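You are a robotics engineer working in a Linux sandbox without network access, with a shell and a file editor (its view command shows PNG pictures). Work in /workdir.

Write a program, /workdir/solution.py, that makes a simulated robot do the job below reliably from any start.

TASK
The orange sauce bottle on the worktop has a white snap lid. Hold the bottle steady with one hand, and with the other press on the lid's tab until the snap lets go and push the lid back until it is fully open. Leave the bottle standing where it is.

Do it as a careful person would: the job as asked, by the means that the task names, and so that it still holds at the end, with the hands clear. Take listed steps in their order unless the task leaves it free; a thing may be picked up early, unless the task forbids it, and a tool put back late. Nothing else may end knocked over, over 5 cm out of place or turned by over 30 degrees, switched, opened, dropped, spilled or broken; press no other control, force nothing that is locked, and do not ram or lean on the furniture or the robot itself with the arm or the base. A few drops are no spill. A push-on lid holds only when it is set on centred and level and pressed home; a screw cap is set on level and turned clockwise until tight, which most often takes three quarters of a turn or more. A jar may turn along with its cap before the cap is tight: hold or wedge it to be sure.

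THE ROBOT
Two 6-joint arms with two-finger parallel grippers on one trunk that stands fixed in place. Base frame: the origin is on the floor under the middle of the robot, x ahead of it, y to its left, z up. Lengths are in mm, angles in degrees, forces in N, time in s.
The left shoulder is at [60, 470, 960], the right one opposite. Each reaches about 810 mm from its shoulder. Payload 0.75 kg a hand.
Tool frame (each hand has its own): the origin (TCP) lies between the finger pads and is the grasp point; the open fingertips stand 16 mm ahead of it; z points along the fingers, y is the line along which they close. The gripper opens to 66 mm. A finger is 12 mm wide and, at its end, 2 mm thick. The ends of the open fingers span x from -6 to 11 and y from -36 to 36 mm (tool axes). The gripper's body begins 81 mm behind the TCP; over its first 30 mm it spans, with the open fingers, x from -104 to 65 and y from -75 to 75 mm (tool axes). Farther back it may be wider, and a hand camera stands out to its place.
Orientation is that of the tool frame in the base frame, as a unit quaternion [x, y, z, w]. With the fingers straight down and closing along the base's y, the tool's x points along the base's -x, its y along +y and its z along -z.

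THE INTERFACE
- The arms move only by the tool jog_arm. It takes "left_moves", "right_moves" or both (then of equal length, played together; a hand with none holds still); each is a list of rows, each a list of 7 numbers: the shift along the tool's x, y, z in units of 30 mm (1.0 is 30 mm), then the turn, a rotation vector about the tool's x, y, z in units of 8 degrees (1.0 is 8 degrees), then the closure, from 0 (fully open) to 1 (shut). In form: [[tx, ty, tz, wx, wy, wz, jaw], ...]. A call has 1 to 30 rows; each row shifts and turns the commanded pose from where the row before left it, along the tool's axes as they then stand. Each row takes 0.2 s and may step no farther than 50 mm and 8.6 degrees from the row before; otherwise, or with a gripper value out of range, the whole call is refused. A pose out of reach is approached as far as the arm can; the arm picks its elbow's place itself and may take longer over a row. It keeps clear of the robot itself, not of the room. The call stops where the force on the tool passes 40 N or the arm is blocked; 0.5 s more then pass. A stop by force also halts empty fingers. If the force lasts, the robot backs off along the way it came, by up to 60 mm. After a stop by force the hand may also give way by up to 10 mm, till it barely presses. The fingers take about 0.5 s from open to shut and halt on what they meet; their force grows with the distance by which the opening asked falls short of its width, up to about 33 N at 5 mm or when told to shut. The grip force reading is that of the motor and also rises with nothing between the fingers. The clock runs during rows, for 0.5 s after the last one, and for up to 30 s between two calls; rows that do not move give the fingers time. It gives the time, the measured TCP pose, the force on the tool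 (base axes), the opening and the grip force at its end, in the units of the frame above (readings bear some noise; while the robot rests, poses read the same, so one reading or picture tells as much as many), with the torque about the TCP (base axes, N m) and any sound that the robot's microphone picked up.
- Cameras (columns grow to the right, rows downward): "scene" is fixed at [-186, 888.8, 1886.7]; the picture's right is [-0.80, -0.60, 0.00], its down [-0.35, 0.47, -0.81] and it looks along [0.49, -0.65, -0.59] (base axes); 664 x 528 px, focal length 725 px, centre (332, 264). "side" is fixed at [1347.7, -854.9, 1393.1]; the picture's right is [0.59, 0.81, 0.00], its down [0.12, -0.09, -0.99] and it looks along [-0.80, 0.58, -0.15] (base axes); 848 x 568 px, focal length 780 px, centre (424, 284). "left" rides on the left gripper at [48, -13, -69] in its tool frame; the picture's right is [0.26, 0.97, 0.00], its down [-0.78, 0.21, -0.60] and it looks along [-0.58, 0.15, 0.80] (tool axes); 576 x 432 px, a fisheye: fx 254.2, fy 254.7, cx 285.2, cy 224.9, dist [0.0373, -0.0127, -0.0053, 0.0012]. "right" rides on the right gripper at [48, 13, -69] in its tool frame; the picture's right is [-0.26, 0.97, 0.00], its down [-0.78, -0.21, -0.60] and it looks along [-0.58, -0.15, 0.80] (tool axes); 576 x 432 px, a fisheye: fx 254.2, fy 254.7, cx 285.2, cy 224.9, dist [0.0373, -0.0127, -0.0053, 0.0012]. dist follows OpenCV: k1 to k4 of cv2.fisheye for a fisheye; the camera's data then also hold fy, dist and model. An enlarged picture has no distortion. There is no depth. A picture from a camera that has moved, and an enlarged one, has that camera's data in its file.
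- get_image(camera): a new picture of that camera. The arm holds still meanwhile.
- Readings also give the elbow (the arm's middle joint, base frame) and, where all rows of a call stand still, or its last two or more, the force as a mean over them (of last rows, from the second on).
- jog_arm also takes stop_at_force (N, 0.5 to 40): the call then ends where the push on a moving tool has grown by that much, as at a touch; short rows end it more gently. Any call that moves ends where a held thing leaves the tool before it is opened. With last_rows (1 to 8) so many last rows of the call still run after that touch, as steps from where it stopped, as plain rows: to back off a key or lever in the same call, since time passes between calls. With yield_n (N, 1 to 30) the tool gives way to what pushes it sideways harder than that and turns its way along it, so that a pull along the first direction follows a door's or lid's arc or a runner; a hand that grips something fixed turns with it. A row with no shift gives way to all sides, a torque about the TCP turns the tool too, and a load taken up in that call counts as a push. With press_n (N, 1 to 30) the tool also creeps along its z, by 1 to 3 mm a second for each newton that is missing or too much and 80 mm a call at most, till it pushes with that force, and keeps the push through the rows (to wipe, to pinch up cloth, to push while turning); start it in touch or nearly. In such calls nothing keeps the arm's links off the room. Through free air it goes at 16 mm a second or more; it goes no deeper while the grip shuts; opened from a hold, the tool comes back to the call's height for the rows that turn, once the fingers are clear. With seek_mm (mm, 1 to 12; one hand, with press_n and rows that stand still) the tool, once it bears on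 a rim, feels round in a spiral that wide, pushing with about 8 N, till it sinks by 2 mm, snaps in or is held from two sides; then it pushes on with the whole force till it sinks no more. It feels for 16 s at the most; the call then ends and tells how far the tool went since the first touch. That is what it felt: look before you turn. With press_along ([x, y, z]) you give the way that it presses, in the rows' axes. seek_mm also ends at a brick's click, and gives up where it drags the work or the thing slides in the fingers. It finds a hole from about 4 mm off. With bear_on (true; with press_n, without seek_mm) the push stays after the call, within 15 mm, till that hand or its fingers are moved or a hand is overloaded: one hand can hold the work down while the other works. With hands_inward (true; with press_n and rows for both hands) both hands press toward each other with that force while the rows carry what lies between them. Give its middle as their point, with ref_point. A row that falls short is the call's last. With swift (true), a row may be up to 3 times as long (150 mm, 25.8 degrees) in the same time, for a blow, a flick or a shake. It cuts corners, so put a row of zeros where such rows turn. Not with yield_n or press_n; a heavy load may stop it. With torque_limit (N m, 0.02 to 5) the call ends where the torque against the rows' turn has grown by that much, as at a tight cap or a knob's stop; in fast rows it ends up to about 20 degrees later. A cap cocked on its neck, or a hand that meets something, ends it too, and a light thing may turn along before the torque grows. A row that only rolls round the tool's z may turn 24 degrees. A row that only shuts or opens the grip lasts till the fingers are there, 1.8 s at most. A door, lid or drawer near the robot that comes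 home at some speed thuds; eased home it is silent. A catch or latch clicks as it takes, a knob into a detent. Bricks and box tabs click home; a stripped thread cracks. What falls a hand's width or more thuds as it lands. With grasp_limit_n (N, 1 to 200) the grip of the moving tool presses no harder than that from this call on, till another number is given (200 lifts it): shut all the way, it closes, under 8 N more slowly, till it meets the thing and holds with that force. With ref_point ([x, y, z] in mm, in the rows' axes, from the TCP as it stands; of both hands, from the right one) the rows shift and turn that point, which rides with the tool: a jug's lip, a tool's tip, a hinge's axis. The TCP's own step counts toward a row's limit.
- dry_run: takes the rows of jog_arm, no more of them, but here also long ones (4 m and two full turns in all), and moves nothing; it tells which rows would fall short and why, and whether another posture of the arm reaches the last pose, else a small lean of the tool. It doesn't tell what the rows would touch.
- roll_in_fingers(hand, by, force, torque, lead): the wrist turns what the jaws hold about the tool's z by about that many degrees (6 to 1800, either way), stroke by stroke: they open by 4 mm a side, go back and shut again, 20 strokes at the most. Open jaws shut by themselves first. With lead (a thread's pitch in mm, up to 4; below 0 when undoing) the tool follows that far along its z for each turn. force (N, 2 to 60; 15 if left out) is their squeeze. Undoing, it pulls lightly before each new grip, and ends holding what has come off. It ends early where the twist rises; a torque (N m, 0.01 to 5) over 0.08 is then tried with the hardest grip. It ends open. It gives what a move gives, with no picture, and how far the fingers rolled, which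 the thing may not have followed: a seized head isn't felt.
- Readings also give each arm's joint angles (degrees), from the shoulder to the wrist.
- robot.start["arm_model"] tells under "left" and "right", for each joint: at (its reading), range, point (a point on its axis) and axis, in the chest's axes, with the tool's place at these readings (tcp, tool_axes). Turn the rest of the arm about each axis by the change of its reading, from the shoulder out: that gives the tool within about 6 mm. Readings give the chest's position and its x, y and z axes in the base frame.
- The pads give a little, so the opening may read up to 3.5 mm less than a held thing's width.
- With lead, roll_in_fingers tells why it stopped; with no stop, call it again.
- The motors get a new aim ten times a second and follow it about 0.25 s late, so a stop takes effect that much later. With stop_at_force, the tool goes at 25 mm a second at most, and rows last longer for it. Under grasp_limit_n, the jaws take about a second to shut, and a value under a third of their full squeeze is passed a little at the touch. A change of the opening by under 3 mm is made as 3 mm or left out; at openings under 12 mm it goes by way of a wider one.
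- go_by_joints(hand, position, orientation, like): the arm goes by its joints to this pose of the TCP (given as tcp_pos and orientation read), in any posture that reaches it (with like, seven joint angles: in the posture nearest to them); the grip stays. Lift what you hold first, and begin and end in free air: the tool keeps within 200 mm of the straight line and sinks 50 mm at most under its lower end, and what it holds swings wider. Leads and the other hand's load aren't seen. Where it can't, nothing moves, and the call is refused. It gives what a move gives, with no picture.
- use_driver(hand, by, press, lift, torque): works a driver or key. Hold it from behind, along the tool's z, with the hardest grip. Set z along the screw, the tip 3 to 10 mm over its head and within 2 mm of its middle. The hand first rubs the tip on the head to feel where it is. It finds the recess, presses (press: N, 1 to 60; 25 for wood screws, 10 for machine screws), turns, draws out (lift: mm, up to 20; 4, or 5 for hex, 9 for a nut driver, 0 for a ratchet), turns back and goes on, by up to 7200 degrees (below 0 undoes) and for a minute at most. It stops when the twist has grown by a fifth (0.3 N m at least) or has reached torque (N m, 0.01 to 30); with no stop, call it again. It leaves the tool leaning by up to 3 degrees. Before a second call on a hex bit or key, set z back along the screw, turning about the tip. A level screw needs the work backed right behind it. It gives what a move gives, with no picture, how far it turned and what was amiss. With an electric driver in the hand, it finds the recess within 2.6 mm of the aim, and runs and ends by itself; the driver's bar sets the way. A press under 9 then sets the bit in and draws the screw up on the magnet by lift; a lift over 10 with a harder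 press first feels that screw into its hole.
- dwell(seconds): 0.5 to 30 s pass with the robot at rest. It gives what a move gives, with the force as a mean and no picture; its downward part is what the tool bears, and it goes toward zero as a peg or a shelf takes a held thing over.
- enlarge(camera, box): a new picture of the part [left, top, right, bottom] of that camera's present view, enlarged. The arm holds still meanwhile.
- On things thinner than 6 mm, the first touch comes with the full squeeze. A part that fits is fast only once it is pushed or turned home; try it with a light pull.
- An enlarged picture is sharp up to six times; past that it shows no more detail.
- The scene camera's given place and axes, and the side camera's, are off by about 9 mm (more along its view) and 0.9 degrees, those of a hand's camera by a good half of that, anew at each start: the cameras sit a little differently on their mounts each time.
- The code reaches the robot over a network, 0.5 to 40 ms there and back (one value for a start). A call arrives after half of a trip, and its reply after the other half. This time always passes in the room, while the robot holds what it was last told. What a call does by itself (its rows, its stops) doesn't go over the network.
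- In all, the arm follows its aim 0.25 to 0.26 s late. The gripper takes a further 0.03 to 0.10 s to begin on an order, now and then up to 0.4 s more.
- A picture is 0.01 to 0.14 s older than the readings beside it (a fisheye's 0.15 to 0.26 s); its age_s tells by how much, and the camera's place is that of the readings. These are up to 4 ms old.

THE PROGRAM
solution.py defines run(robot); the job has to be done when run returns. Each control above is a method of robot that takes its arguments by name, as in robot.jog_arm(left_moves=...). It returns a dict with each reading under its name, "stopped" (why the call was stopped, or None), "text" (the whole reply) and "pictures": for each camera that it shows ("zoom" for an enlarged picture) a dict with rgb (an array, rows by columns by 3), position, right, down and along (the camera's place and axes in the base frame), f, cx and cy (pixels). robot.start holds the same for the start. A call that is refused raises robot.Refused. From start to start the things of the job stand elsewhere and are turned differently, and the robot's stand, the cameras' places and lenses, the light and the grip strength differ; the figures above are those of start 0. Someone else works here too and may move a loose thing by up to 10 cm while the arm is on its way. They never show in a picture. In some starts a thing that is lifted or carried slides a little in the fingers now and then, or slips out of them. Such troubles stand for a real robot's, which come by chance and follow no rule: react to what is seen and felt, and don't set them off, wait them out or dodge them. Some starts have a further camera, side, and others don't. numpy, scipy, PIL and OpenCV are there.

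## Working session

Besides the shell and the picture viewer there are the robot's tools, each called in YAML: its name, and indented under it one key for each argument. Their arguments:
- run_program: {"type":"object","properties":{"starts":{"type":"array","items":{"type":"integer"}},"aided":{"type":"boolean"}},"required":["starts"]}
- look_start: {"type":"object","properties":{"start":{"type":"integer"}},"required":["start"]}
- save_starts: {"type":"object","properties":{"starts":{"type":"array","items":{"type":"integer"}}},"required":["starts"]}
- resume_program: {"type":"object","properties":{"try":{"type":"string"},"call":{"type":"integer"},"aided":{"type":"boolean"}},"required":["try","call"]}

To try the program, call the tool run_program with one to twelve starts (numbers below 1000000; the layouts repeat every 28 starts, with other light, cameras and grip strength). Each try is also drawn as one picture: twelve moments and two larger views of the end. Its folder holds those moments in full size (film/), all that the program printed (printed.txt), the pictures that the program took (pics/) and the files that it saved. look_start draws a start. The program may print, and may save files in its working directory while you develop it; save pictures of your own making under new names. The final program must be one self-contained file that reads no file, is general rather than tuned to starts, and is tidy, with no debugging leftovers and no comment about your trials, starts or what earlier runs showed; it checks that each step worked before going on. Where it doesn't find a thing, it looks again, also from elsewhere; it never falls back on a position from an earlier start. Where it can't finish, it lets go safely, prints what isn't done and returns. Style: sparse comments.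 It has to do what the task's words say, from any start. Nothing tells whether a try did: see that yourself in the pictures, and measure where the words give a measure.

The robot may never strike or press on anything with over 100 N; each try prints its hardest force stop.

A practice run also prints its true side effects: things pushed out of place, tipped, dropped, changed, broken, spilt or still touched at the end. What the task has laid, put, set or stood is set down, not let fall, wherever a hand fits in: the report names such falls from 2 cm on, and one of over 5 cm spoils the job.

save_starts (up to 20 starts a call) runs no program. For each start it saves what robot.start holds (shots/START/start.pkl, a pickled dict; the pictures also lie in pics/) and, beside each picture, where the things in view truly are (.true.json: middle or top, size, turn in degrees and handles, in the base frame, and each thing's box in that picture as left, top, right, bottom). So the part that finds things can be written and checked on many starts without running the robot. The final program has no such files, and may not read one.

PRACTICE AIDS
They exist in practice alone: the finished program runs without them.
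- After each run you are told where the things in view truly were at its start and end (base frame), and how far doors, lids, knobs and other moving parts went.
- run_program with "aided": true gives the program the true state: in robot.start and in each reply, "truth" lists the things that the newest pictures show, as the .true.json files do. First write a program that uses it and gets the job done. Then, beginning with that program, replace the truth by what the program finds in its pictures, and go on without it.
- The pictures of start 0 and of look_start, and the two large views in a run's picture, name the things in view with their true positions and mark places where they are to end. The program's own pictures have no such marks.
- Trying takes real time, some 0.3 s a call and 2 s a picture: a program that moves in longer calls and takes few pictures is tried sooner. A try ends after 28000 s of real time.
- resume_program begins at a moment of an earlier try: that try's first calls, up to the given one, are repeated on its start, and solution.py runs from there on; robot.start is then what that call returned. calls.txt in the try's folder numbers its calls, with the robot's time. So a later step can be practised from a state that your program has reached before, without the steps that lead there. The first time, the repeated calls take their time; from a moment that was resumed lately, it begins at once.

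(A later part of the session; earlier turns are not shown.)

run_program:
  starts: [84000,84001,84002,84003,84004,84005,84006,84007,84008,84009,84010,84011]

```text
start 84000: the program ran to its end; ended at 117 s after 85 calls; force stops 0; side effects: none; picture: runs/044_start84000/film.png
truly, at the start (base frame, mm): burger sauce bottle middle [538.0, 18.0, 1012.0], turned -105.0 degrees; burger sauce bottle flip lid middle [538.0, 18.0, 1114.0], turned to -0.0 degrees (shut 0.0, open 150.0)
truly, at the end (base frame, mm): burger sauce bottle middle [539.0, 18.0, 1012.0], turned -105.0 degrees; burger sauce bottle flip lid middle [577.0, 8.0, 1118.0], turned to 150.0 degrees (shut 0.0, open 150.0)
truly, parts that move: burger sauce bottle flip lid turns from 0 (shut) to 150 (open) degrees: -0 at the start, -0 to 150 on the way, 150 at the end; casserole drawer slides from 0 (shut) to 456 (open) mm: 0 at the start, 0 to 0 on the way, 0 at the end
The bottle stands and its lid is fully open (seen at 148 degrees).

start 84001: the program ran to its end; ended at 117 s after 89 calls; force stops 0; side effects: none; picture: runs/044_start84001/film.png
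truly, at the start (base frame, mm): burger sauce bottle middle [529.0, -64.0, 1012.0], turned -163.0 degrees; burger sauce bottle flip lid middle [529.0, -64.0, 1114.0], turned to -0.0 degrees (shut 0.0, open 150.0)
truly, at the end (base frame, mm): burger sauce bottle middle [530.0, -63.0, 1012.0], turned -162.0 degrees; burger sauce bottle flip lid middle [542.0, -100.0, 1118.0], turned to 150.0 degrees (shut 0.0, open 150.0)
truly, parts that move: burger sauce bottle flip lid turns from 0 (shut) to 150 (open) degrees: -0 at the start, -0 to 150 on the way, 150 at the end; casserole drawer slides from 0 (shut) to 456 (open) mm: 0 at the start, 0 to 0 on the way, 0 at the end
The bottle stands and its lid is fully open (seen at 148 degrees).

start 84002: the program ran to its end; ended at 125 s after 93 calls; force stops 0; side effects: none; picture: runs/044_start84002/film.png
truly, at the start (base frame, mm): burger sauce bottle middle [494.0, -146.0, 1012.0], turned 100.0 degrees; burger sauce bottle flip lid middle [494.0, -146.0, 1114.0], turned to -0.0 degrees (shut 0.0, open 150.0)
truly, at the end (base frame, mm): burger sauce bottle middle [492.0, -146.0, 1012.0], turned 100.0 degrees; burger sauce bottle flip lid middle [453.0, -153.0, 1118.0], turned to 150.0 degrees (shut 0.0, open 150.0)
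truly, parts that move: burger sauce bottle flip lid turns from 0 (shut) to 150 (open) degrees: -0 at the start, -0 to 150 on the way, 150 at the end; casserole drawer slides from 0 (shut) to 456 (open) mm: 0 at the start, 0 to 0 on the way, 0 at the end
The bottle stands and its lid is fully open (seen at 148 degrees).

start 84003: the program ran to its end; ended at 121 s after 91 calls; force stops 0; side effects: none; picture: runs/044_start84003/film.png
truly, at the start (base frame, mm): burger sauce bottle middle [402.0, 21.0, 1012.0], turned -48.0 degrees; burger sauce bottle flip lid middle [402.0, 21.0, 1114.0], turned to -0.0 degrees (shut 0.0, open 150.0)
truly, at the end (base frame, mm): burger sauce bottle middle [402.0, 22.0, 1012.0], turned -48.0 degrees; burger sauce bottle flip lid middle [432.0, 48.0, 1118.0], turned to 150.0 degrees (shut 0.0, open 150.0)
truly, parts that move: burger sauce bottle flip lid turns from 0 (shut) to 150 (open) degrees: -0 at the start, -0 to 150 on the way, 150 at the end; casserole drawer slides from 0 (shut) to 456 (open) mm: 0 at the start, 0 to 0 on the way, 0 at the end
The bottle stands and its lid is fully open (seen at 150 degrees).

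start 84004: the program ran to its end; ended at 145 s after 99 calls; force stops 0; side effects: none; picture: runs/044_start84004/film.png
truly, at the start (base frame, mm): burger sauce bottle middle [531.0, -18.0, 1012.0], turned 175.0 degrees; burger sauce bottle flip lid middle [531.0, -18.0, 1114.0], turned to -0.0 degrees (shut 0.0, open 150.0)
truly, at the end (base frame, mm): burger sauce bottle middle [531.0, -18.0, 1012.0], turned 176.0 degrees; burger sauce bottle flip lid middle [528.0, -57.0, 1118.0], turned to 150.0 degrees (shut 0.0, open 150.0)
truly, parts that move: burger sauce bottle flip lid turns from 0 (shut) to 150 (open) degrees: -0 at the start, -0 to 150 on the way, 150 at the end
The bottle stands and its lid is fully open (seen at 148 degrees).

start 84005: the program ran to its end; ended at 142 s after 96 calls; force stops 0; side effects: none; picture: runs/044_start84005/film.png
truly, at the start (base frame, mm): burger sauce bottle middle [523.0, -21.0, 1012.0], turned -95.0 degrees; burger sauce bottle flip lid middle [523.0, -21.0, 1114.0], turned to -0.0 degrees (shut 0.0, open 150.0)
truly, at the end (base frame, mm): burger sauce bottle middle [524.0, -21.0, 1012.0], turned -95.0 degrees; burger sauce bottle flip lid middle [563.0, -24.0, 1118.0], turned to 150.0 degrees (shut 0.0, open 150.0)
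truly, parts that move: burger sauce bottle flip lid turns from 0 (shut) to 150 (open) degrees: -0 at the start, -0 to 150 on the way, 150 at the end; casserole drawer slides from 0 (shut) to 456 (open) mm: 0 at the start, 0 to 0 on the way, 0 at the end
The bottle stands and its lid is fully open (seen at 150 degrees).

start 84006: the program ran to its end; ended at 115 s after 85 calls; force stops 0; side effects: none; picture: runs/044_start84006/film.png
truly, at the start (base frame, mm): burger sauce bottle middle [478.0, -100.0, 1012.0], turned 18.0 degrees; burger sauce bottle flip lid middle [478.0, -100.0, 1114.0], turned to -0.0 degrees (shut 0.0, open 150.0)
truly, at the end (base frame, mm): burger sauce bottle middle [477.0, -100.0, 1012.0], turned 17.0 degrees; burger sauce bottle flip lid middle [465.0, -62.0, 1118.0], turned to 150.0 degrees (shut 0.0, open 150.0)
truly, parts that move: burger sauce bottle flip lid turns from 0 (shut) to 150 (open) degrees: -0 at the start, -0 to 150 on the way, 150 at the end
The bottle stands and its lid is fully open (seen at 148 degrees).

start 84007: the program ran to its end; ended at 114 s after 83 calls; force stops 0; side effects: none; picture: runs/044_start84007/film.png
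truly, at the start (base frame, mm): burger sauce bottle middle [428.0, -19.0, 1012.0], turned 9.0 degrees; burger sauce bottle flip lid middle [428.0, -19.0, 1114.0], turned to -0.0 degrees (shut 0.0, open 150.0)
truly, at the end (base frame, mm): burger sauce bottle middle [426.0, -19.0, 1012.0], turned 9.0 degrees; burger sauce bottle flip lid middle [421.0, 21.0, 1117.0], turned to 150.0 degrees (shut 0.0, open 150.0)
truly, parts that move: burger sauce bottle flip lid turns from 0 (shut) to 150 (open) degrees: -0 at the start, -0 to 150 on the way, 150 at the end
The bottle stands and its lid is fully open (seen at 148 degrees).

start 84008: the program ran to its end; ended at 108 s after 78 calls; force stops 0; side effects: none; picture: runs/044_start84008/film.png
truly, at the start (base frame, mm): burger sauce bottle middle [496.0, -48.0, 1012.0], turned 124.0 degrees; burger sauce bottle flip lid middle [496.0, -48.0, 1114.0], turned to -0.0 degrees (shut 0.0, open 150.0)
truly, at the end (base frame, mm): burger sauce bottle middle [497.0, -47.0, 1012.0], turned 124.0 degrees; burger sauce bottle flip lid middle [464.0, -69.0, 1118.0], turned to 150.0 degrees (shut 0.0, open 150.0)
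truly, parts that move: burger sauce bottle flip lid turns from 0 (shut) to 150 (open) degrees: -0 at the start, -0 to 150 on the way, 150 at the end; casserole drawer slides from 0 (shut) to 456 (open) mm: 0 at the start, 0 to 0 on the way, 0 at the end
The bottle stands and its lid is fully open (seen at 148 degrees).

start 84009: the program ran to its end; ended at 119 s after 89 calls; force stops 0; side effects: none; picture: runs/044_start84009/film.png
truly, at the start (base frame, mm): burger sauce bottle middle [388.0, -132.0, 1012.0], turned -102.0 degrees; burger sauce bottle flip lid middle [388.0, -132.0, 1114.0], turned to -0.0 degrees (shut 0.0, open 150.0)
truly, at the end (base frame, mm): burger sauce bottle middle [387.0, -133.0, 1012.0], turned -103.0 degrees; burger sauce bottle flip lid middle [425.0, -142.0, 1118.0], turned to 150.0 degrees (shut 0.0, open 150.0)
truly, parts that move: burger sauce bottle flip lid turns from 0 (shut) to 150 (open) degrees: -0 at the start, -0 to 150 on the way, 150 at the end; casserole drawer slides from 0 (shut) to 456 (open) mm: 0 at the start, 0 to 0 on the way, 0 at the end
The bottle stands and its lid is fully open (seen at 146 degrees).

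start 84010: the program ran to its end; ended at 125 s after 95 calls; force stops 0; side effects: none; picture: runs/044_start84010/film.png
truly, at the start (base frame, mm): burger sauce bottle middle [487.0, -56.0, 1012.0], turned 53.0 degrees; burger sauce bottle flip lid middle [487.0, -56.0, 1114.0], turned to -0.0 degrees (shut 0.0, open 150.0)
truly, at the end (base frame, mm): burger sauce bottle middle [487.0, -56.0, 1012.0], turned 53.0 degrees; burger sauce bottle flip lid middle [455.0, -33.0, 1118.0], turned to 150.0 degrees (shut 0.0, open 150.0)
truly, parts that move: burger sauce bottle flip lid turns from 0 (shut) to 150 (open) degrees: -0 at the start, -0 to 150 on the way, 150 at the end
The bottle stands and its lid is fully open (seen at 148 degrees).

start 84011: the program ran to its end; ended at 114 s after 85 calls; force stops 0; side effects: none; picture: runs/044_start84011/film.png
truly, at the start (base frame, mm): burger sauce bottle middle [519.0, -113.0, 1012.0], turned 171.0 degrees; burger sauce bottle flip lid middle [519.0, -113.0, 1114.0], turned to -0.0 degrees (shut 0.0, open 150.0)
truly, at the end (base frame, mm): burger sauce bottle middle [520.0, -113.0, 1012.0], turned 171.0 degrees; burger sauce bottle flip lid middle [514.0, -152.0, 1118.0], turned to 150.0 degrees (shut 0.0, open 150.0)
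truly, parts that move: burger sauce bottle flip lid turns from 0 (shut) to 150 (open) degrees: -0 at the start, -0 to 150 on the way, 150 at the end
The bottle stands and its lid is fully open (seen at 146 degrees).
```

run_program:
  starts: [84012,84013,84014,84015,84016,84017,84018,84019,84020,84021,84022,84023]

```text
start 84012: the program ran to its end; ended at 109 s after 81 calls; force stops 0; side effects: none; picture: runs/045_start84012/film.png
truly, at the start (base frame, mm): burger sauce bottle middle [510.0, -34.0, 1012.0], turned 117.0 degrees; burger sauce bottle flip lid middle [510.0, -34.0, 1114.0], turned to -0.0 degrees (shut 0.0, open 150.0)
truly, at the end (base frame, mm): burger sauce bottle middle [509.0, -34.0, 1012.0], turned 117.0 degrees; burger sauce bottle flip lid middle [474.0, -52.0, 1118.0], turned to 150.0 degrees (shut 0.0, open 150.0)
truly, parts that move: burger sauce bottle flip lid turns from 0 (shut) to 150 (open) degrees: -0 at the start, -0 to 150 on the way, 150 at the end; casserole drawer slides from 0 (shut) to 456 (open) mm: 0 at the start, 0 to 0 on the way, 0 at the end
The bottle stands and its lid is fully open (seen at 150 degrees).

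start 84013: the program ran to its end; ended at 107 s after 79 calls; force stops 0; side effects: none; picture: runs/045_start84013/film.png
truly, at the start (base frame, mm): burger sauce bottle middle [316.0, -184.0, 1012.0], turned -84.0 degrees; burger sauce bottle flip lid middle [316.0, -184.0, 1114.0], turned to -0.0 degrees (shut 0.0, open 150.0)
truly, at the end (base frame, mm): burger sauce bottle middle [316.0, -184.0, 1012.0], turned -85.0 degrees; burger sauce bottle flip lid middle [356.0, -181.0, 1118.0], turned to 150.0 degrees (shut 0.0, open 150.0)
truly, parts that move: burger sauce bottle flip lid turns from 0 (shut) to 150 (open) degrees: -0 at the start, -0 to 150 on the way, 150 at the end; casserole drawer slides from 0 (shut) to 456 (open) mm: 0 at the start, 0 to 0 on the way, 0 at the end
The bottle stands and its lid is fully open (seen at 148 degrees).

start 84014: the program ran to its end; ended at 124 s after 96 calls; force stops 0; side effects: none; picture: runs/045_start84014/film.png
truly, at the start (base frame, mm): burger sauce bottle middle [567.0, 46.0, 1012.0], turned -11.0 degrees; burger sauce bottle flip lid middle [567.0, 46.0, 1114.0], turned to -0.0 degrees (shut 0.0, open 150.0)
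truly, at the end (base frame, mm): burger sauce bottle middle [567.0, 48.0, 1012.0], turned -11.0 degrees; burger sauce bottle flip lid middle [574.0, 86.0, 1118.0], turned to 150.0 degrees (shut 0.0, open 150.0)
truly, parts that move: burger sauce bottle flip lid turns from 0 (shut) to 150 (open) degrees: -0 at the start, -0 to 150 on the way, 150 at the end
The bottle stands and its lid is fully open (seen at 146 degrees).

start 84015: the program ran to its end; ended at 109 s after 81 calls; force stops 0; side effects: none; picture: runs/045_start84015/film.png
truly, at the start (base frame, mm): burger sauce bottle middle [383.0, -120.0, 1012.0], turned -137.0 degrees; burger sauce bottle flip lid middle [383.0, -120.0, 1114.0], turned to -0.0 degrees (shut 0.0, open 150.0)
truly, at the end (base frame, mm): burger sauce bottle middle [387.0, -120.0, 1012.0], turned -134.0 degrees; burger sauce bottle flip lid middle [415.0, -147.0, 1118.0], turned to 150.0 degrees (shut 0.0, open 150.0)
truly, parts that move: burger sauce bottle flip lid turns from 0 (shut) to 150 (open) degrees: -0 at the start, -0 to 150 on the way, 150 at the end; casserole drawer slides from 0 (shut) to 456 (open) mm: 0 at the start, 0 to 0 on the way, 0 at the end
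The bottle stands and its lid is fully open (seen at 152 degrees).

start 84016: the program ran to its end; ended at 112 s after 85 calls; force stops 0; side effects: none; picture: runs/045_start84016/film.png
truly, at the start (base frame, mm): burger sauce bottle middle [481.0, -23.0, 1012.0], turned 35.0 degrees; burger sauce bottle flip lid middle [481.0, -23.0, 1114.0], turned to -0.0 degrees (shut 0.0, open 150.0)
truly, at the end (base frame, mm): burger sauce bottle middle [481.0, -21.0, 1012.0], turned 34.0 degrees; burger sauce bottle flip lid middle [459.0, 12.0, 1118.0], turned to 150.0 degrees (shut 0.0, open 150.0)
truly, parts that move: burger sauce bottle flip lid turns from 0 (shut) to 150 (open) degrees: -0 at the start, -0 to 150 on the way, 150 at the end
The bottle stands and its lid is fully open (seen at 148 degrees).

start 84017: the program ran to its end; ended at 126 s after 96 calls; force stops 0; side effects: none; picture: runs/045_start84017/film.png
truly, at the start (base frame, mm): burger sauce bottle middle [599.0, 55.0, 1012.0], turned -78.0 degrees; burger sauce bottle flip lid middle [599.0, 55.0, 1114.0], turned to -0.0 degrees (shut 0.0, open 150.0)
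truly, at the end (base frame, mm): burger sauce bottle middle [595.0, 58.0, 1012.0], turned -85.0 degrees; burger sauce bottle flip lid middle [635.0, 61.0, 1118.0], turned to 150.0 degrees (shut 0.0, open 150.0)
truly, parts that move: burger sauce bottle flip lid turns from 0 (shut) to 150 (open) degrees: -0 at the start, -0 to 150 on the way, 150 at the end
The bottle stands and its lid is fully open (seen at 148 degrees).

start 84018: the program ran to its end; ended at 103 s after 78 calls; force stops 0; side effects: none; picture: runs/045_start84018/film.png
truly, at the start (base frame, mm): burger sauce bottle middle [413.0, 15.0, 1012.0], turned 58.0 degrees; burger sauce bottle flip lid middle [413.0, 15.0, 1114.0], turned to -0.0 degrees (shut 0.0, open 150.0)
truly, at the end (base frame, mm): burger sauce bottle middle [413.0, 13.0, 1012.0], turned 58.0 degrees; burger sauce bottle flip lid middle [379.0, 34.0, 1118.0], turned to 150.0 degrees (shut 0.0, open 150.0)
truly, parts that move: burger sauce bottle flip lid turns from 0 (shut) to 150 (open) degrees: -0 at the start, -0 to 150 on the way, 150 at the end; casserole drawer slides from 0 (shut) to 456 (open) mm: 0 at the start, 0 to 0 on the way, 0 at the end
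The bottle stands and its lid is fully open (seen at 146 degrees).

start 84019: the program ran to its end; ended at 119 s after 89 calls; force stops 0; side effects: none; picture: runs/045_start84019/film.png
truly, at the start (base frame, mm): burger sauce bottle middle [524.0, 63.0, 1012.0], turned -46.0 degrees; burger sauce bottle flip lid middle [524.0, 63.0, 1114.0], turned to -0.0 degrees (shut 0.0, open 150.0)
truly, at the end (base frame, mm): burger sauce bottle middle [524.0, 62.0, 1012.0], turned -47.0 degrees; burger sauce bottle flip lid middle [553.0, 89.0, 1118.0], turned to 150.0 degrees (shut 0.0, open 150.0)
truly, parts that move: burger sauce bottle flip lid turns from 0 (shut) to 150 (open) degrees: -0 at the start, -0 to 150 on the way, 150 at the end; casserole drawer slides from 0 (shut) to 456 (open) mm: 0 at the start, 0 to 0 on the way, 0 at the end
The bottle stands and its lid is fully open (seen at 148 degrees).

start 84020: the program ran to its end; ended at 116 s after 88 calls; force stops 0; side effects: none; picture: runs/045_start84020/film.png
truly, at the start (base frame, mm): burger sauce bottle middle [435.0, -23.0, 1012.0], turned 154.0 degrees; burger sauce bottle flip lid middle [435.0, -23.0, 1114.0], turned to -0.0 degrees (shut 0.0, open 150.0)
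truly, at the end (base frame, mm): burger sauce bottle middle [434.0, -23.0, 1012.0], turned 154.0 degrees; burger sauce bottle flip lid middle [417.0, -59.0, 1118.0], turned to 150.0 degrees (shut 0.0, open 150.0)
truly, parts that move: burger sauce bottle flip lid turns from 0 (shut) to 150 (open) degrees: -0 at the start, -0 to 150 on the way, 150 at the end; casserole drawer slides from 0 (shut) to 456 (open) mm: 0 at the start, 0 to 0 on the way, 0 at the end
The bottle stands and its lid is fully open (seen at 148 degrees).

start 84021: the program ran to its end; ended at 108 s after 81 calls; force stops 0; side effects: none; picture: runs/045_start84021/film.png
truly, at the start (base frame, mm): burger sauce bottle middle [408.0, 34.0, 1012.0], turned -18.0 degrees; burger sauce bottle flip lid middle [408.0, 34.0, 1114.0], turned to -0.0 degrees (shut 0.0, open 150.0)
truly, at the end (base frame, mm): burger sauce bottle middle [409.0, 33.0, 1012.0], turned -19.0 degrees; burger sauce bottle flip lid middle [422.0, 70.0, 1118.0], turned to 150.0 degrees (shut 0.0, open 150.0)
truly, parts that move: burger sauce bottle flip lid turns from 0 (shut) to 150 (open) degrees: -0 at the start, -0 to 150 on the way, 150 at the end; casserole drawer slides from 0 (shut) to 456 (open) mm: 0 at the start, 0 to 0 on the way, 0 at the end
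The bottle stands and its lid is fully open (seen at 148 degrees).

start 84022: the program ran to its end; ended at 115 s after 88 calls; force stops 0; side effects: none; picture: runs/045_start84022/film.png
truly, at the start (base frame, mm): burger sauce bottle middle [453.0, 5.0, 1012.0], turned -13.0 degrees; burger sauce bottle flip lid middle [453.0, 5.0, 1114.0], turned to -0.0 degrees (shut 0.0, open 150.0)
truly, at the end (base frame, mm): burger sauce bottle middle [454.0, 4.0, 1012.0], turned -14.0 degrees; burger sauce bottle flip lid middle [464.0, 43.0, 1118.0], turned to 150.0 degrees (shut 0.0, open 150.0)
truly, parts that move: burger sauce bottle flip lid turns from 0 (shut) to 150 (open) degrees: -0 at the start, -0 to 150 on the way, 150 at the end
The bottle stands and its lid is fully open (seen at 148 degrees).

start 84023: the program ran to its end; ended at 117 s after 90 calls; force stops 0; side effects: none; picture: runs/045_start84023/film.png
truly, at the start (base frame, mm): burger sauce bottle middle [510.0, 14.0, 1012.0], turned -150.0 degrees; burger sauce bottle flip lid middle [510.0, 14.0, 1114.0], turned to -0.0 degrees (shut 0.0, open 150.0)
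truly, at the end (base frame, mm): burger sauce bottle middle [511.0, 15.0, 1012.0], turned -149.0 degrees; burger sauce bottle flip lid middle [532.0, -19.0, 1118.0], turned to 150.0 degrees (shut 0.0, open 150.0)
truly, parts that move: burger sauce bottle flip lid turns from 0 (shut) to 150 (open) degrees: -0 at the start, -0 to 150 on the way, 150 at the end; casserole drawer slides from 0 (shut) to 456 (open) mm: 0 at the start, 0 to 0 on the way, 0 at the end
The bottle stands and its lid is fully open (seen at 148 degrees).
```

View /workdir/runs/044_start84002/film.png

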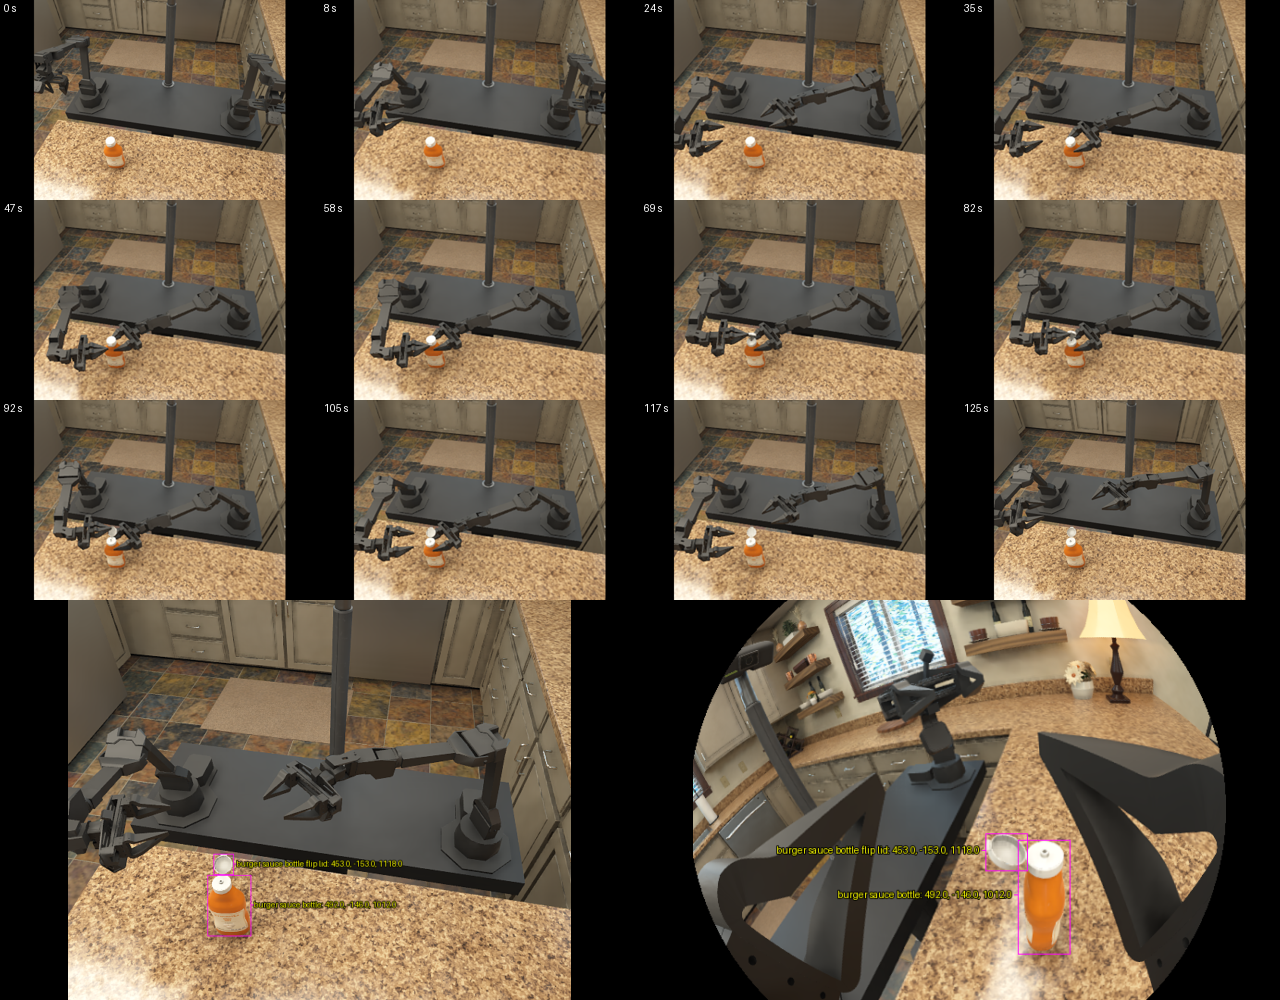

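run_program:
  starts: [84024,84025,84026,84027,84030,84036,84040,84042,84045,84054,84058,84073]

```text
start 84024: the program ran to its end; ended at 118 s after 91 calls; force stops 0; side effects: none; picture: runs/046_start84024/film.png
truly, at the start (base frame, mm): burger sauce bottle middle [570.0, 84.0, 1012.0], turned -150.0 degrees; burger sauce bottle flip lid middle [570.0, 84.0, 1114.0], turned to -0.0 degrees (shut 0.0, open 150.0)
truly, at the end (base frame, mm): burger sauce bottle middle [569.0, 83.0, 1012.0], turned -149.0 degrees; burger sauce bottle flip lid middle [589.0, 49.0, 1118.0], turned to 150.0 degrees (shut 0.0, open 150.0)
truly, parts that move: burger sauce bottle flip lid turns from 0 (shut) to 150 (open) degrees: -0 at the start, -0 to 150 on the way, 150 at the end; casserole drawer slides from 0 (shut) to 456 (open) mm: 0 at the start, 0 to 0 on the way, 0 at the end
The bottle stands and its lid is fully open (seen at 148 degrees).

start 84025: the program ran to its end; ended at 114 s after 87 calls; force stops 0; side effects: none; picture: runs/046_start84025/film.png
truly, at the start (base frame, mm): burger sauce bottle middle [464.0, -86.0, 1012.0], turned -147.0 degrees; burger sauce bottle flip lid middle [464.0, -86.0, 1114.0], turned to -0.0 degrees (shut 0.0, open 150.0)
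truly, at the end (base frame, mm): burger sauce bottle middle [464.0, -86.0, 1012.0], turned -147.0 degrees; burger sauce bottle flip lid middle [485.0, -119.0, 1118.0], turned to 150.0 degrees (shut 0.0, open 150.0)
truly, parts that move: burger sauce bottle flip lid turns from 0 (shut) to 150 (open) degrees: -0 at the start, -0 to 150 on the way, 150 at the end; casserole drawer slides from 0 (shut) to 456 (open) mm: 0 at the start, 0 to 0 on the way, 0 at the end
The bottle stands and its lid is fully open (seen at 148 degrees).

start 84026: the program ran to its end; ended at 116 s after 85 calls; force stops 0; side effects: none; picture: runs/046_start84026/film.png
truly, at the start (base frame, mm): burger sauce bottle middle [344.0, -51.0, 1012.0], turned 90.0 degrees; burger sauce bottle flip lid middle [344.0, -51.0, 1114.0], turned to -0.0 degrees (shut 0.0, open 150.0)
truly, at the end (base frame, mm): burger sauce bottle middle [344.0, -49.0, 1012.0], turned 89.0 degrees; burger sauce bottle flip lid middle [304.0, -48.0, 1118.0], turned to 150.0 degrees (shut 0.0, open 150.0)
truly, parts that move: burger sauce bottle flip lid turns from 0 (shut) to 150 (open) degrees: -0 at the start, -0 to 150 on the way, 150 at the end; casserole drawer slides from 0 (shut) to 456 (open) mm: 0 at the start, 0 to 0 on the way, 0 at the end
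The bottle stands and its lid is fully open (seen at 148 degrees).

start 84027: the program ran to its end; ended at 118 s after 88 calls; force stops 0; side effects: none; picture: runs/046_start84027/film.png
truly, at the start (base frame, mm): burger sauce bottle middle [421.0, -137.0, 1012.0], turned -171.0 degrees; burger sauce bottle flip lid middle [421.0, -137.0, 1114.0], turned to -0.0 degrees (shut 0.0, open 150.0)
truly, at the end (base frame, mm): burger sauce bottle middle [423.0, -136.0, 1012.0], turned -170.0 degrees; burger sauce bottle flip lid middle [430.0, -175.0, 1118.0], turned to 149.5 degrees (shut 0.0, open 150.0)
truly, parts that move: burger sauce bottle flip lid turns from 0 (shut) to 150 (open) degrees: -0 at the start, -0 to 149.5 on the way, 149.5 at the end; casserole drawer slides from 0 (shut) to 456 (open) mm: 0 at the start, 0 to 0 on the way, 0 at the end
The bottle stands and its lid is fully open (seen at 146 degrees).

start 84030: the program ran to its end; ended at 118 s after 88 calls; force stops 0; side effects: none; picture: runs/046_start84030/film.png
truly, at the start (base frame, mm): burger sauce bottle middle [494.0, -146.0, 1012.0], turned 100.0 degrees; burger sauce bottle flip lid middle [494.0, -146.0, 1114.0], turned to -0.0 degrees (shut 0.0, open 150.0)
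truly, at the end (base frame, mm): burger sauce bottle middle [494.0, -145.0, 1012.0], turned 100.0 degrees; burger sauce bottle flip lid middle [455.0, -152.0, 1118.0], turned to 150.0 degrees (shut 0.0, open 150.0)
truly, parts that move: burger sauce bottle flip lid turns from 0 (shut) to 150 (open) degrees: -0 at the start, -0 to 150 on the way, 150 at the end
The bottle stands and its lid is fully open (seen at 148 degrees).

start 84036: the program ran to its end; ended at 126 s after 97 calls; force stops 0; side effects: none; picture: runs/046_start84036/film.png
truly, at the start (base frame, mm): burger sauce bottle middle [496.0, -48.0, 1012.0], turned 124.0 degrees; burger sauce bottle flip lid middle [496.0, -48.0, 1114.0], turned to -0.0 degrees (shut 0.0, open 150.0)
truly, at the end (base frame, mm): burger sauce bottle middle [496.0, -47.0, 1012.0], turned 124.0 degrees; burger sauce bottle flip lid middle [463.0, -69.0, 1118.0], turned to 150.0 degrees (shut 0.0, open 150.0)
truly, parts that move: burger sauce bottle flip lid turns from 0 (shut) to 150 (open) degrees: -0 at the start, -0 to 150 on the way, 150 at the end
The bottle stands and its lid is fully open (seen at 148 degrees).

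start 84040: the program ran to its end; ended at 111 s after 83 calls; force stops 0; side effects: none; picture: runs/046_start84040/film.png
truly, at the start (base frame, mm): burger sauce bottle middle [510.0, -34.0, 1012.0], turned 117.0 degrees; burger sauce bottle flip lid middle [510.0, -34.0, 1114.0], turned to -0.0 degrees (shut 0.0, open 150.0)
truly, at the end (base frame, mm): burger sauce bottle middle [511.0, -33.0, 1012.0], turned 116.0 degrees; burger sauce bottle flip lid middle [476.0, -51.0, 1118.0], turned to 150.0 degrees (shut 0.0, open 150.0)
truly, parts that move: burger sauce bottle flip lid turns from 0 (shut) to 150 (open) degrees: -0 at the start, -0 to 150 on the way, 150 at the end
The bottle stands and its lid is fully open (seen at 148 degrees).

start 84042: the program ran to its end; ended at 112 s after 84 calls; force stops 0; side effects: none; picture: runs/046_start84042/film.png
truly, at the start (base frame, mm): burger sauce bottle middle [567.0, 46.0, 1012.0], turned -11.0 degrees; burger sauce bottle flip lid middle [567.0, 46.0, 1114.0], turned to -0.0 degrees (shut 0.0, open 150.0)
truly, at the end (base frame, mm): burger sauce bottle middle [567.0, 46.0, 1012.0], turned -11.0 degrees; burger sauce bottle flip lid middle [575.0, 84.0, 1118.0], turned to 150.0 degrees (shut 0.0, open 150.0)
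truly, parts that move: burger sauce bottle flip lid turns from 0 (shut) to 150 (open) degrees: -0 at the start, -0 to 150 on the way, 150 at the end
The bottle stands and its lid is fully open (seen at 146 degrees).

start 84045: the program ran to its end; ended at 120 s after 94 calls; force stops 0; side effects: none; picture: runs/046_start84045/film.png
truly, at the start (base frame, mm): burger sauce bottle middle [599.0, 55.0, 1012.0], turned -78.0 degrees; burger sauce bottle flip lid middle [599.0, 55.0, 1114.0], turned to -0.0 degrees (shut 0.0, open 150.0)
truly, at the end (base frame, mm): burger sauce bottle middle [596.0, 55.0, 1012.0], turned -79.0 degrees; burger sauce bottle flip lid middle [635.0, 62.0, 1118.0], turned to 150.0 degrees (shut 0.0, open 150.0)
truly, parts that move: burger sauce bottle flip lid turns from 0 (shut) to 150 (open) degrees: -0 at the start, -0 to 150 on the way, 150 at the end; pot drawer slides from 0 (shut) to 456 (open) mm: 0 at the start, 0 to 0 on the way, 0 at the end
The bottle stands and its lid is fully open (seen at 150 degrees).

start 84054: the program ran to its end; ended at 113 s after 85 calls; force stops 0; side effects: none; picture: runs/046_start84054/film.png
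truly, at the start (base frame, mm): burger sauce bottle middle [344.0, -51.0, 1012.0], turned 90.0 degrees; burger sauce bottle flip lid middle [344.0, -51.0, 1114.0], turned to -0.0 degrees (shut 0.0, open 150.0)
truly, at the end (base frame, mm): burger sauce bottle middle [345.0, -49.0, 1012.0], turned 89.0 degrees; burger sauce bottle flip lid middle [305.0, -48.0, 1118.0], turned to 150.0 degrees (shut 0.0, open 150.0)
truly, parts that move: burger sauce bottle flip lid turns from 0 (shut) to 150 (open) degrees: -0 at the start, -0 to 150 on the way, 150 at the end; casserole drawer slides from 0 (shut) to 456 (open) mm: 0 at the start, 0 to 0 on the way, 0 at the end
The bottle stands and its lid is fully open (seen at 146 degrees).

start 84058: the program ran to its end; ended at 118 s after 87 calls; force stops 0; side effects: none; picture: runs/046_start84058/film.png
truly, at the start (base frame, mm): burger sauce bottle middle [494.0, -146.0, 1012.0], turned 100.0 degrees; burger sauce bottle flip lid middle [494.0, -146.0, 1114.0], turned to -0.0 degrees (shut 0.0, open 150.0)
truly, at the end (base frame, mm): burger sauce bottle middle [492.0, -146.0, 1012.0], turned 100.0 degrees; burger sauce bottle flip lid middle [453.0, -153.0, 1118.0], turned to 150.0 degrees (shut 0.0, open 150.0)
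truly, parts that move: burger sauce bottle flip lid turns from 0 (shut) to 150 (open) degrees: -0 at the start, -0 to 150 on the way, 150 at the end
The bottle stands and its lid is fully open (seen at 150 degrees).

start 84073: the program ran to its end; ended at 125 s after 96 calls; force stops 0; side effects: none; picture: runs/046_start84073/film.png
truly, at the start (base frame, mm): burger sauce bottle middle [599.0, 55.0, 1012.0], turned -78.0 degrees; burger sauce bottle flip lid middle [599.0, 55.0, 1114.0], turned to -0.0 degrees (shut 0.0, open 150.0)
truly, at the end (base frame, mm): burger sauce bottle middle [596.0, 55.0, 1012.0], turned -79.0 degrees; burger sauce bottle flip lid middle [635.0, 62.0, 1118.0], turned to 150.0 degrees (shut 0.0, open 150.0)
truly, parts that move: burger sauce bottle flip lid turns from 0 (shut) to 150 (open) degrees: -0 at the start, -0 to 150 on the way, 150 at the end; pot drawer slides from 0 (shut) to 456 (open) mm: 0 at the start, 0 to 0 on the way, 0 at the end
The bottle stands and its lid is fully open (seen at 150 degrees).
```

```bash
cd /workdir && md5sum solution.py dev/final_b.py && md5sum runs/04[456]_*/solution.py | cut -d' ' -f1 | sort | uniq -c; cat runs/04[456]_*/printed.txt | sed 's/(seen at.*//' | sort | uniq -c; head -c 1500 runs/046_start84036/calls.txt; echo; grep -nE "#" solution.py | grep -v "# -----" | cut -c1-140
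```

```text
262e5e5a2ae19c05e940c72a522d26cb  solution.py
262e5e5a2ae19c05e940c72a522d26cb  dev/final_b.py
     36 262e5e5a2ae19c05e940c72a522d26cb
     36 The bottle stands and its lid is fully open 
1 0.5 s get_image
2 7.7 s jog_arm
3 9.4 s jog_arm
4 11.4 s jog_arm
5 11.4 s get_image
6 11.7 s enlarge
7 18.7 s jog_arm
8 21.0 s jog_arm
9 23.0 s jog_arm
10 23.0 s get_image
11 23.2 s enlarge
12 25.7 s jog_arm
13 25.7 s enlarge
14 27.7 s jog_arm
15 27.7 s enlarge
16 29.3 s jog_arm
17 30.7 s jog_arm
18 32.0 s jog_arm
19 32.0 s enlarge
20 33.6 s jog_arm
21 35.1 s jog_arm
22 35.1 s enlarge
23 36.7 s jog_arm
24 38.9 s jog_arm
25 38.9 s enlarge
26 39.0 s enlarge
27 41.0 s jog_arm
28 41.0 s enlarge
29 41.1 s enlarge
30 43.2 s jog_arm
31 45.3 s jog_arm
32 45.3 s enlarge
33 47.1 s jog_arm
34 47.1 s enlarge
35 48.5 s jog_arm
36 49.8 s jog_arm
37 51.2 s jog_arm
38 51.3 s enlarge
39 52.7 s jog_arm
40 54.0 s jog_arm
41 55.4 s jog_arm
42 55.4 s enlarge
43 56.8 s jog_arm
44 58.1 s jog_arm
45 59.5 s jog_arm
46 59.5 s enlarge
47 60.9 s jog_arm
48 60.9 s enlarge
49 62.3 s jog_arm
50 63.7 s jog_arm
51 65.0 s jog_arm
52 66.3 s jog_arm
53 67.7 s jog_arm
54 69.0 s jog_arm
55 70.3 s jog_arm
56 71.6 s jog_arm
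57 73.2 s jog_arm
58 75.1 s jog_arm
59 76.8 s jog_arm
60 76.9 s enlarge
61 76.9 s enlarge
62 79.0 s jog_arm
63 81.0 s jog_arm
64 82.3 s jog_arm
65 83.8 s jog_arm
66 85.2 s jog_arm
67 86.5 s jog_arm
68 87.8 s jog_arm
69 89.2 s jog_arm
70 90.5 s jog_arm
71 91.8 s jog_arm
72 93.1 s jog_arm
73 94.5 s jog_arm
74 95.8 s jog_arm
75 97.2 s jog_arm
76 98.5 s jog_arm
77 99.8 s jog_arm
78 101.3 s jog_arm
79 103.7 s jog_arm
80 105.4 s jog_arm
81 105.4 s enlarge
82 105.5 s enlarge
83 106.7 s jog_arm
84 107
13:# Bottle frame (mm): origin under the middle of the foot, z up, x toward the tab.
20:LABELS = [(0.0, 65.7, 26.8, 113.0), (180.0, 56.0, 31.0, 100.0)]  # middle and half angle, bottom, top
27:# Finger wedge in the tool frame: its end, and how it grows per mm behind the end.
32:# Degrees by which waist, shoulder and elbow trail their command when they turn backward and forward.
34:PLAY_PER_METRE = np.array([[0.0, -4.9, 0.0], [0.0, -1.4, 0.0]])  # of the hand's distance from the waist
37:WORKTOP_MIDDLE, WORKTOP_SPAN = np.array([500.0, 0.0, 914.0]), (400, 550)  # the region that is searched
296:Fit = namedtuple("Fit", "pose body cap")  # with the shares of the body's and the cap's edges that were found
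576:        self.skew = np.eye(3)  # the tool's true axes in those that are read
836:        self.ways = {}  # the hands that are down at the bottle, with their headings in its frame
945:        if hand.tip[2] > CAP_TOP + 6:  # the hand sprang up as the snap let go
950:            if hand.tip[2] < CAP_TOP + 4:  # it sagged against the collar
```

View /workdir/runs/046_start84073/film.png

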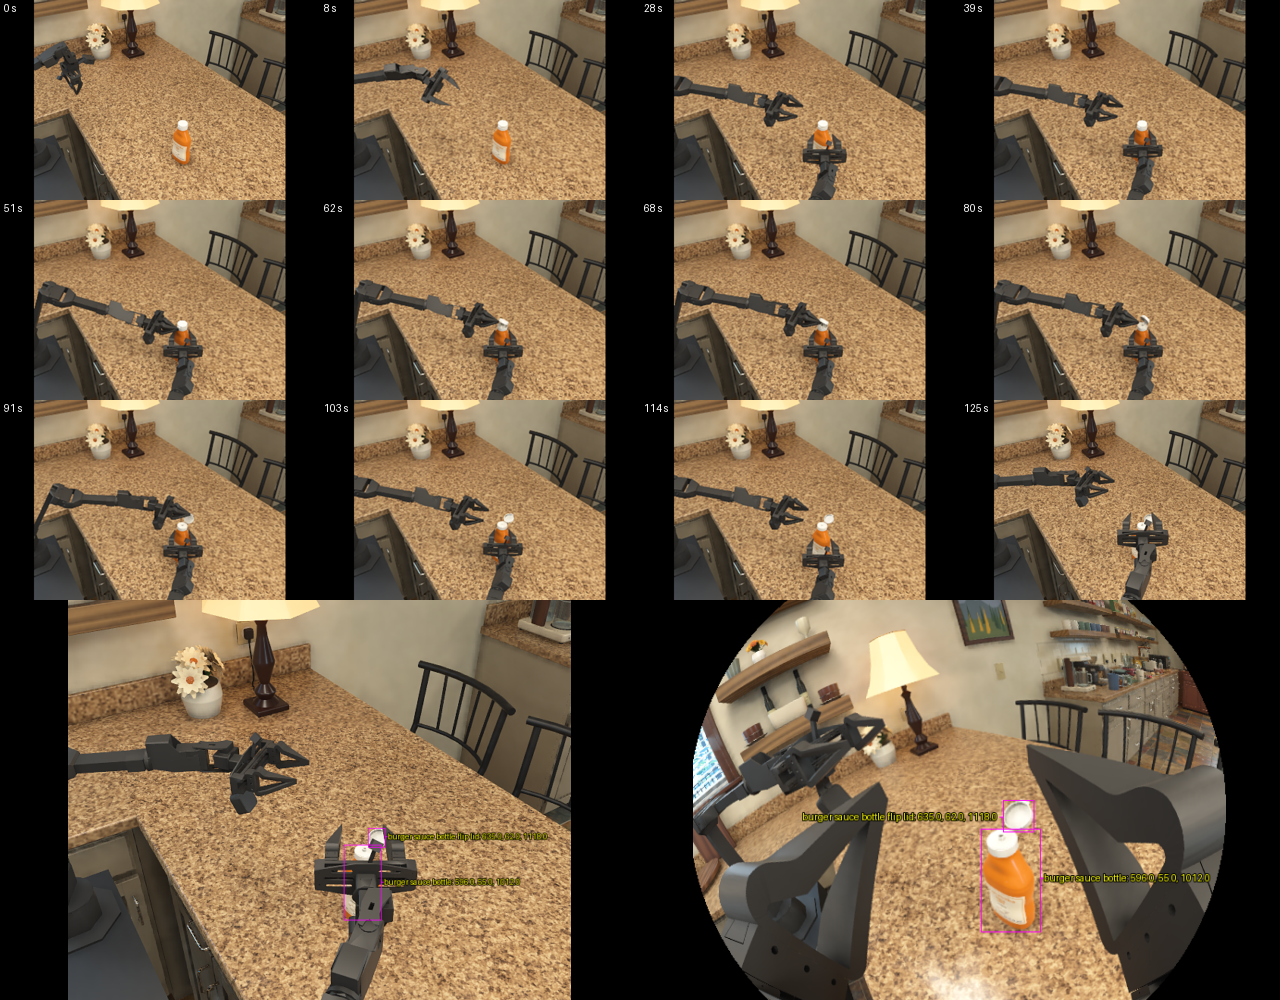

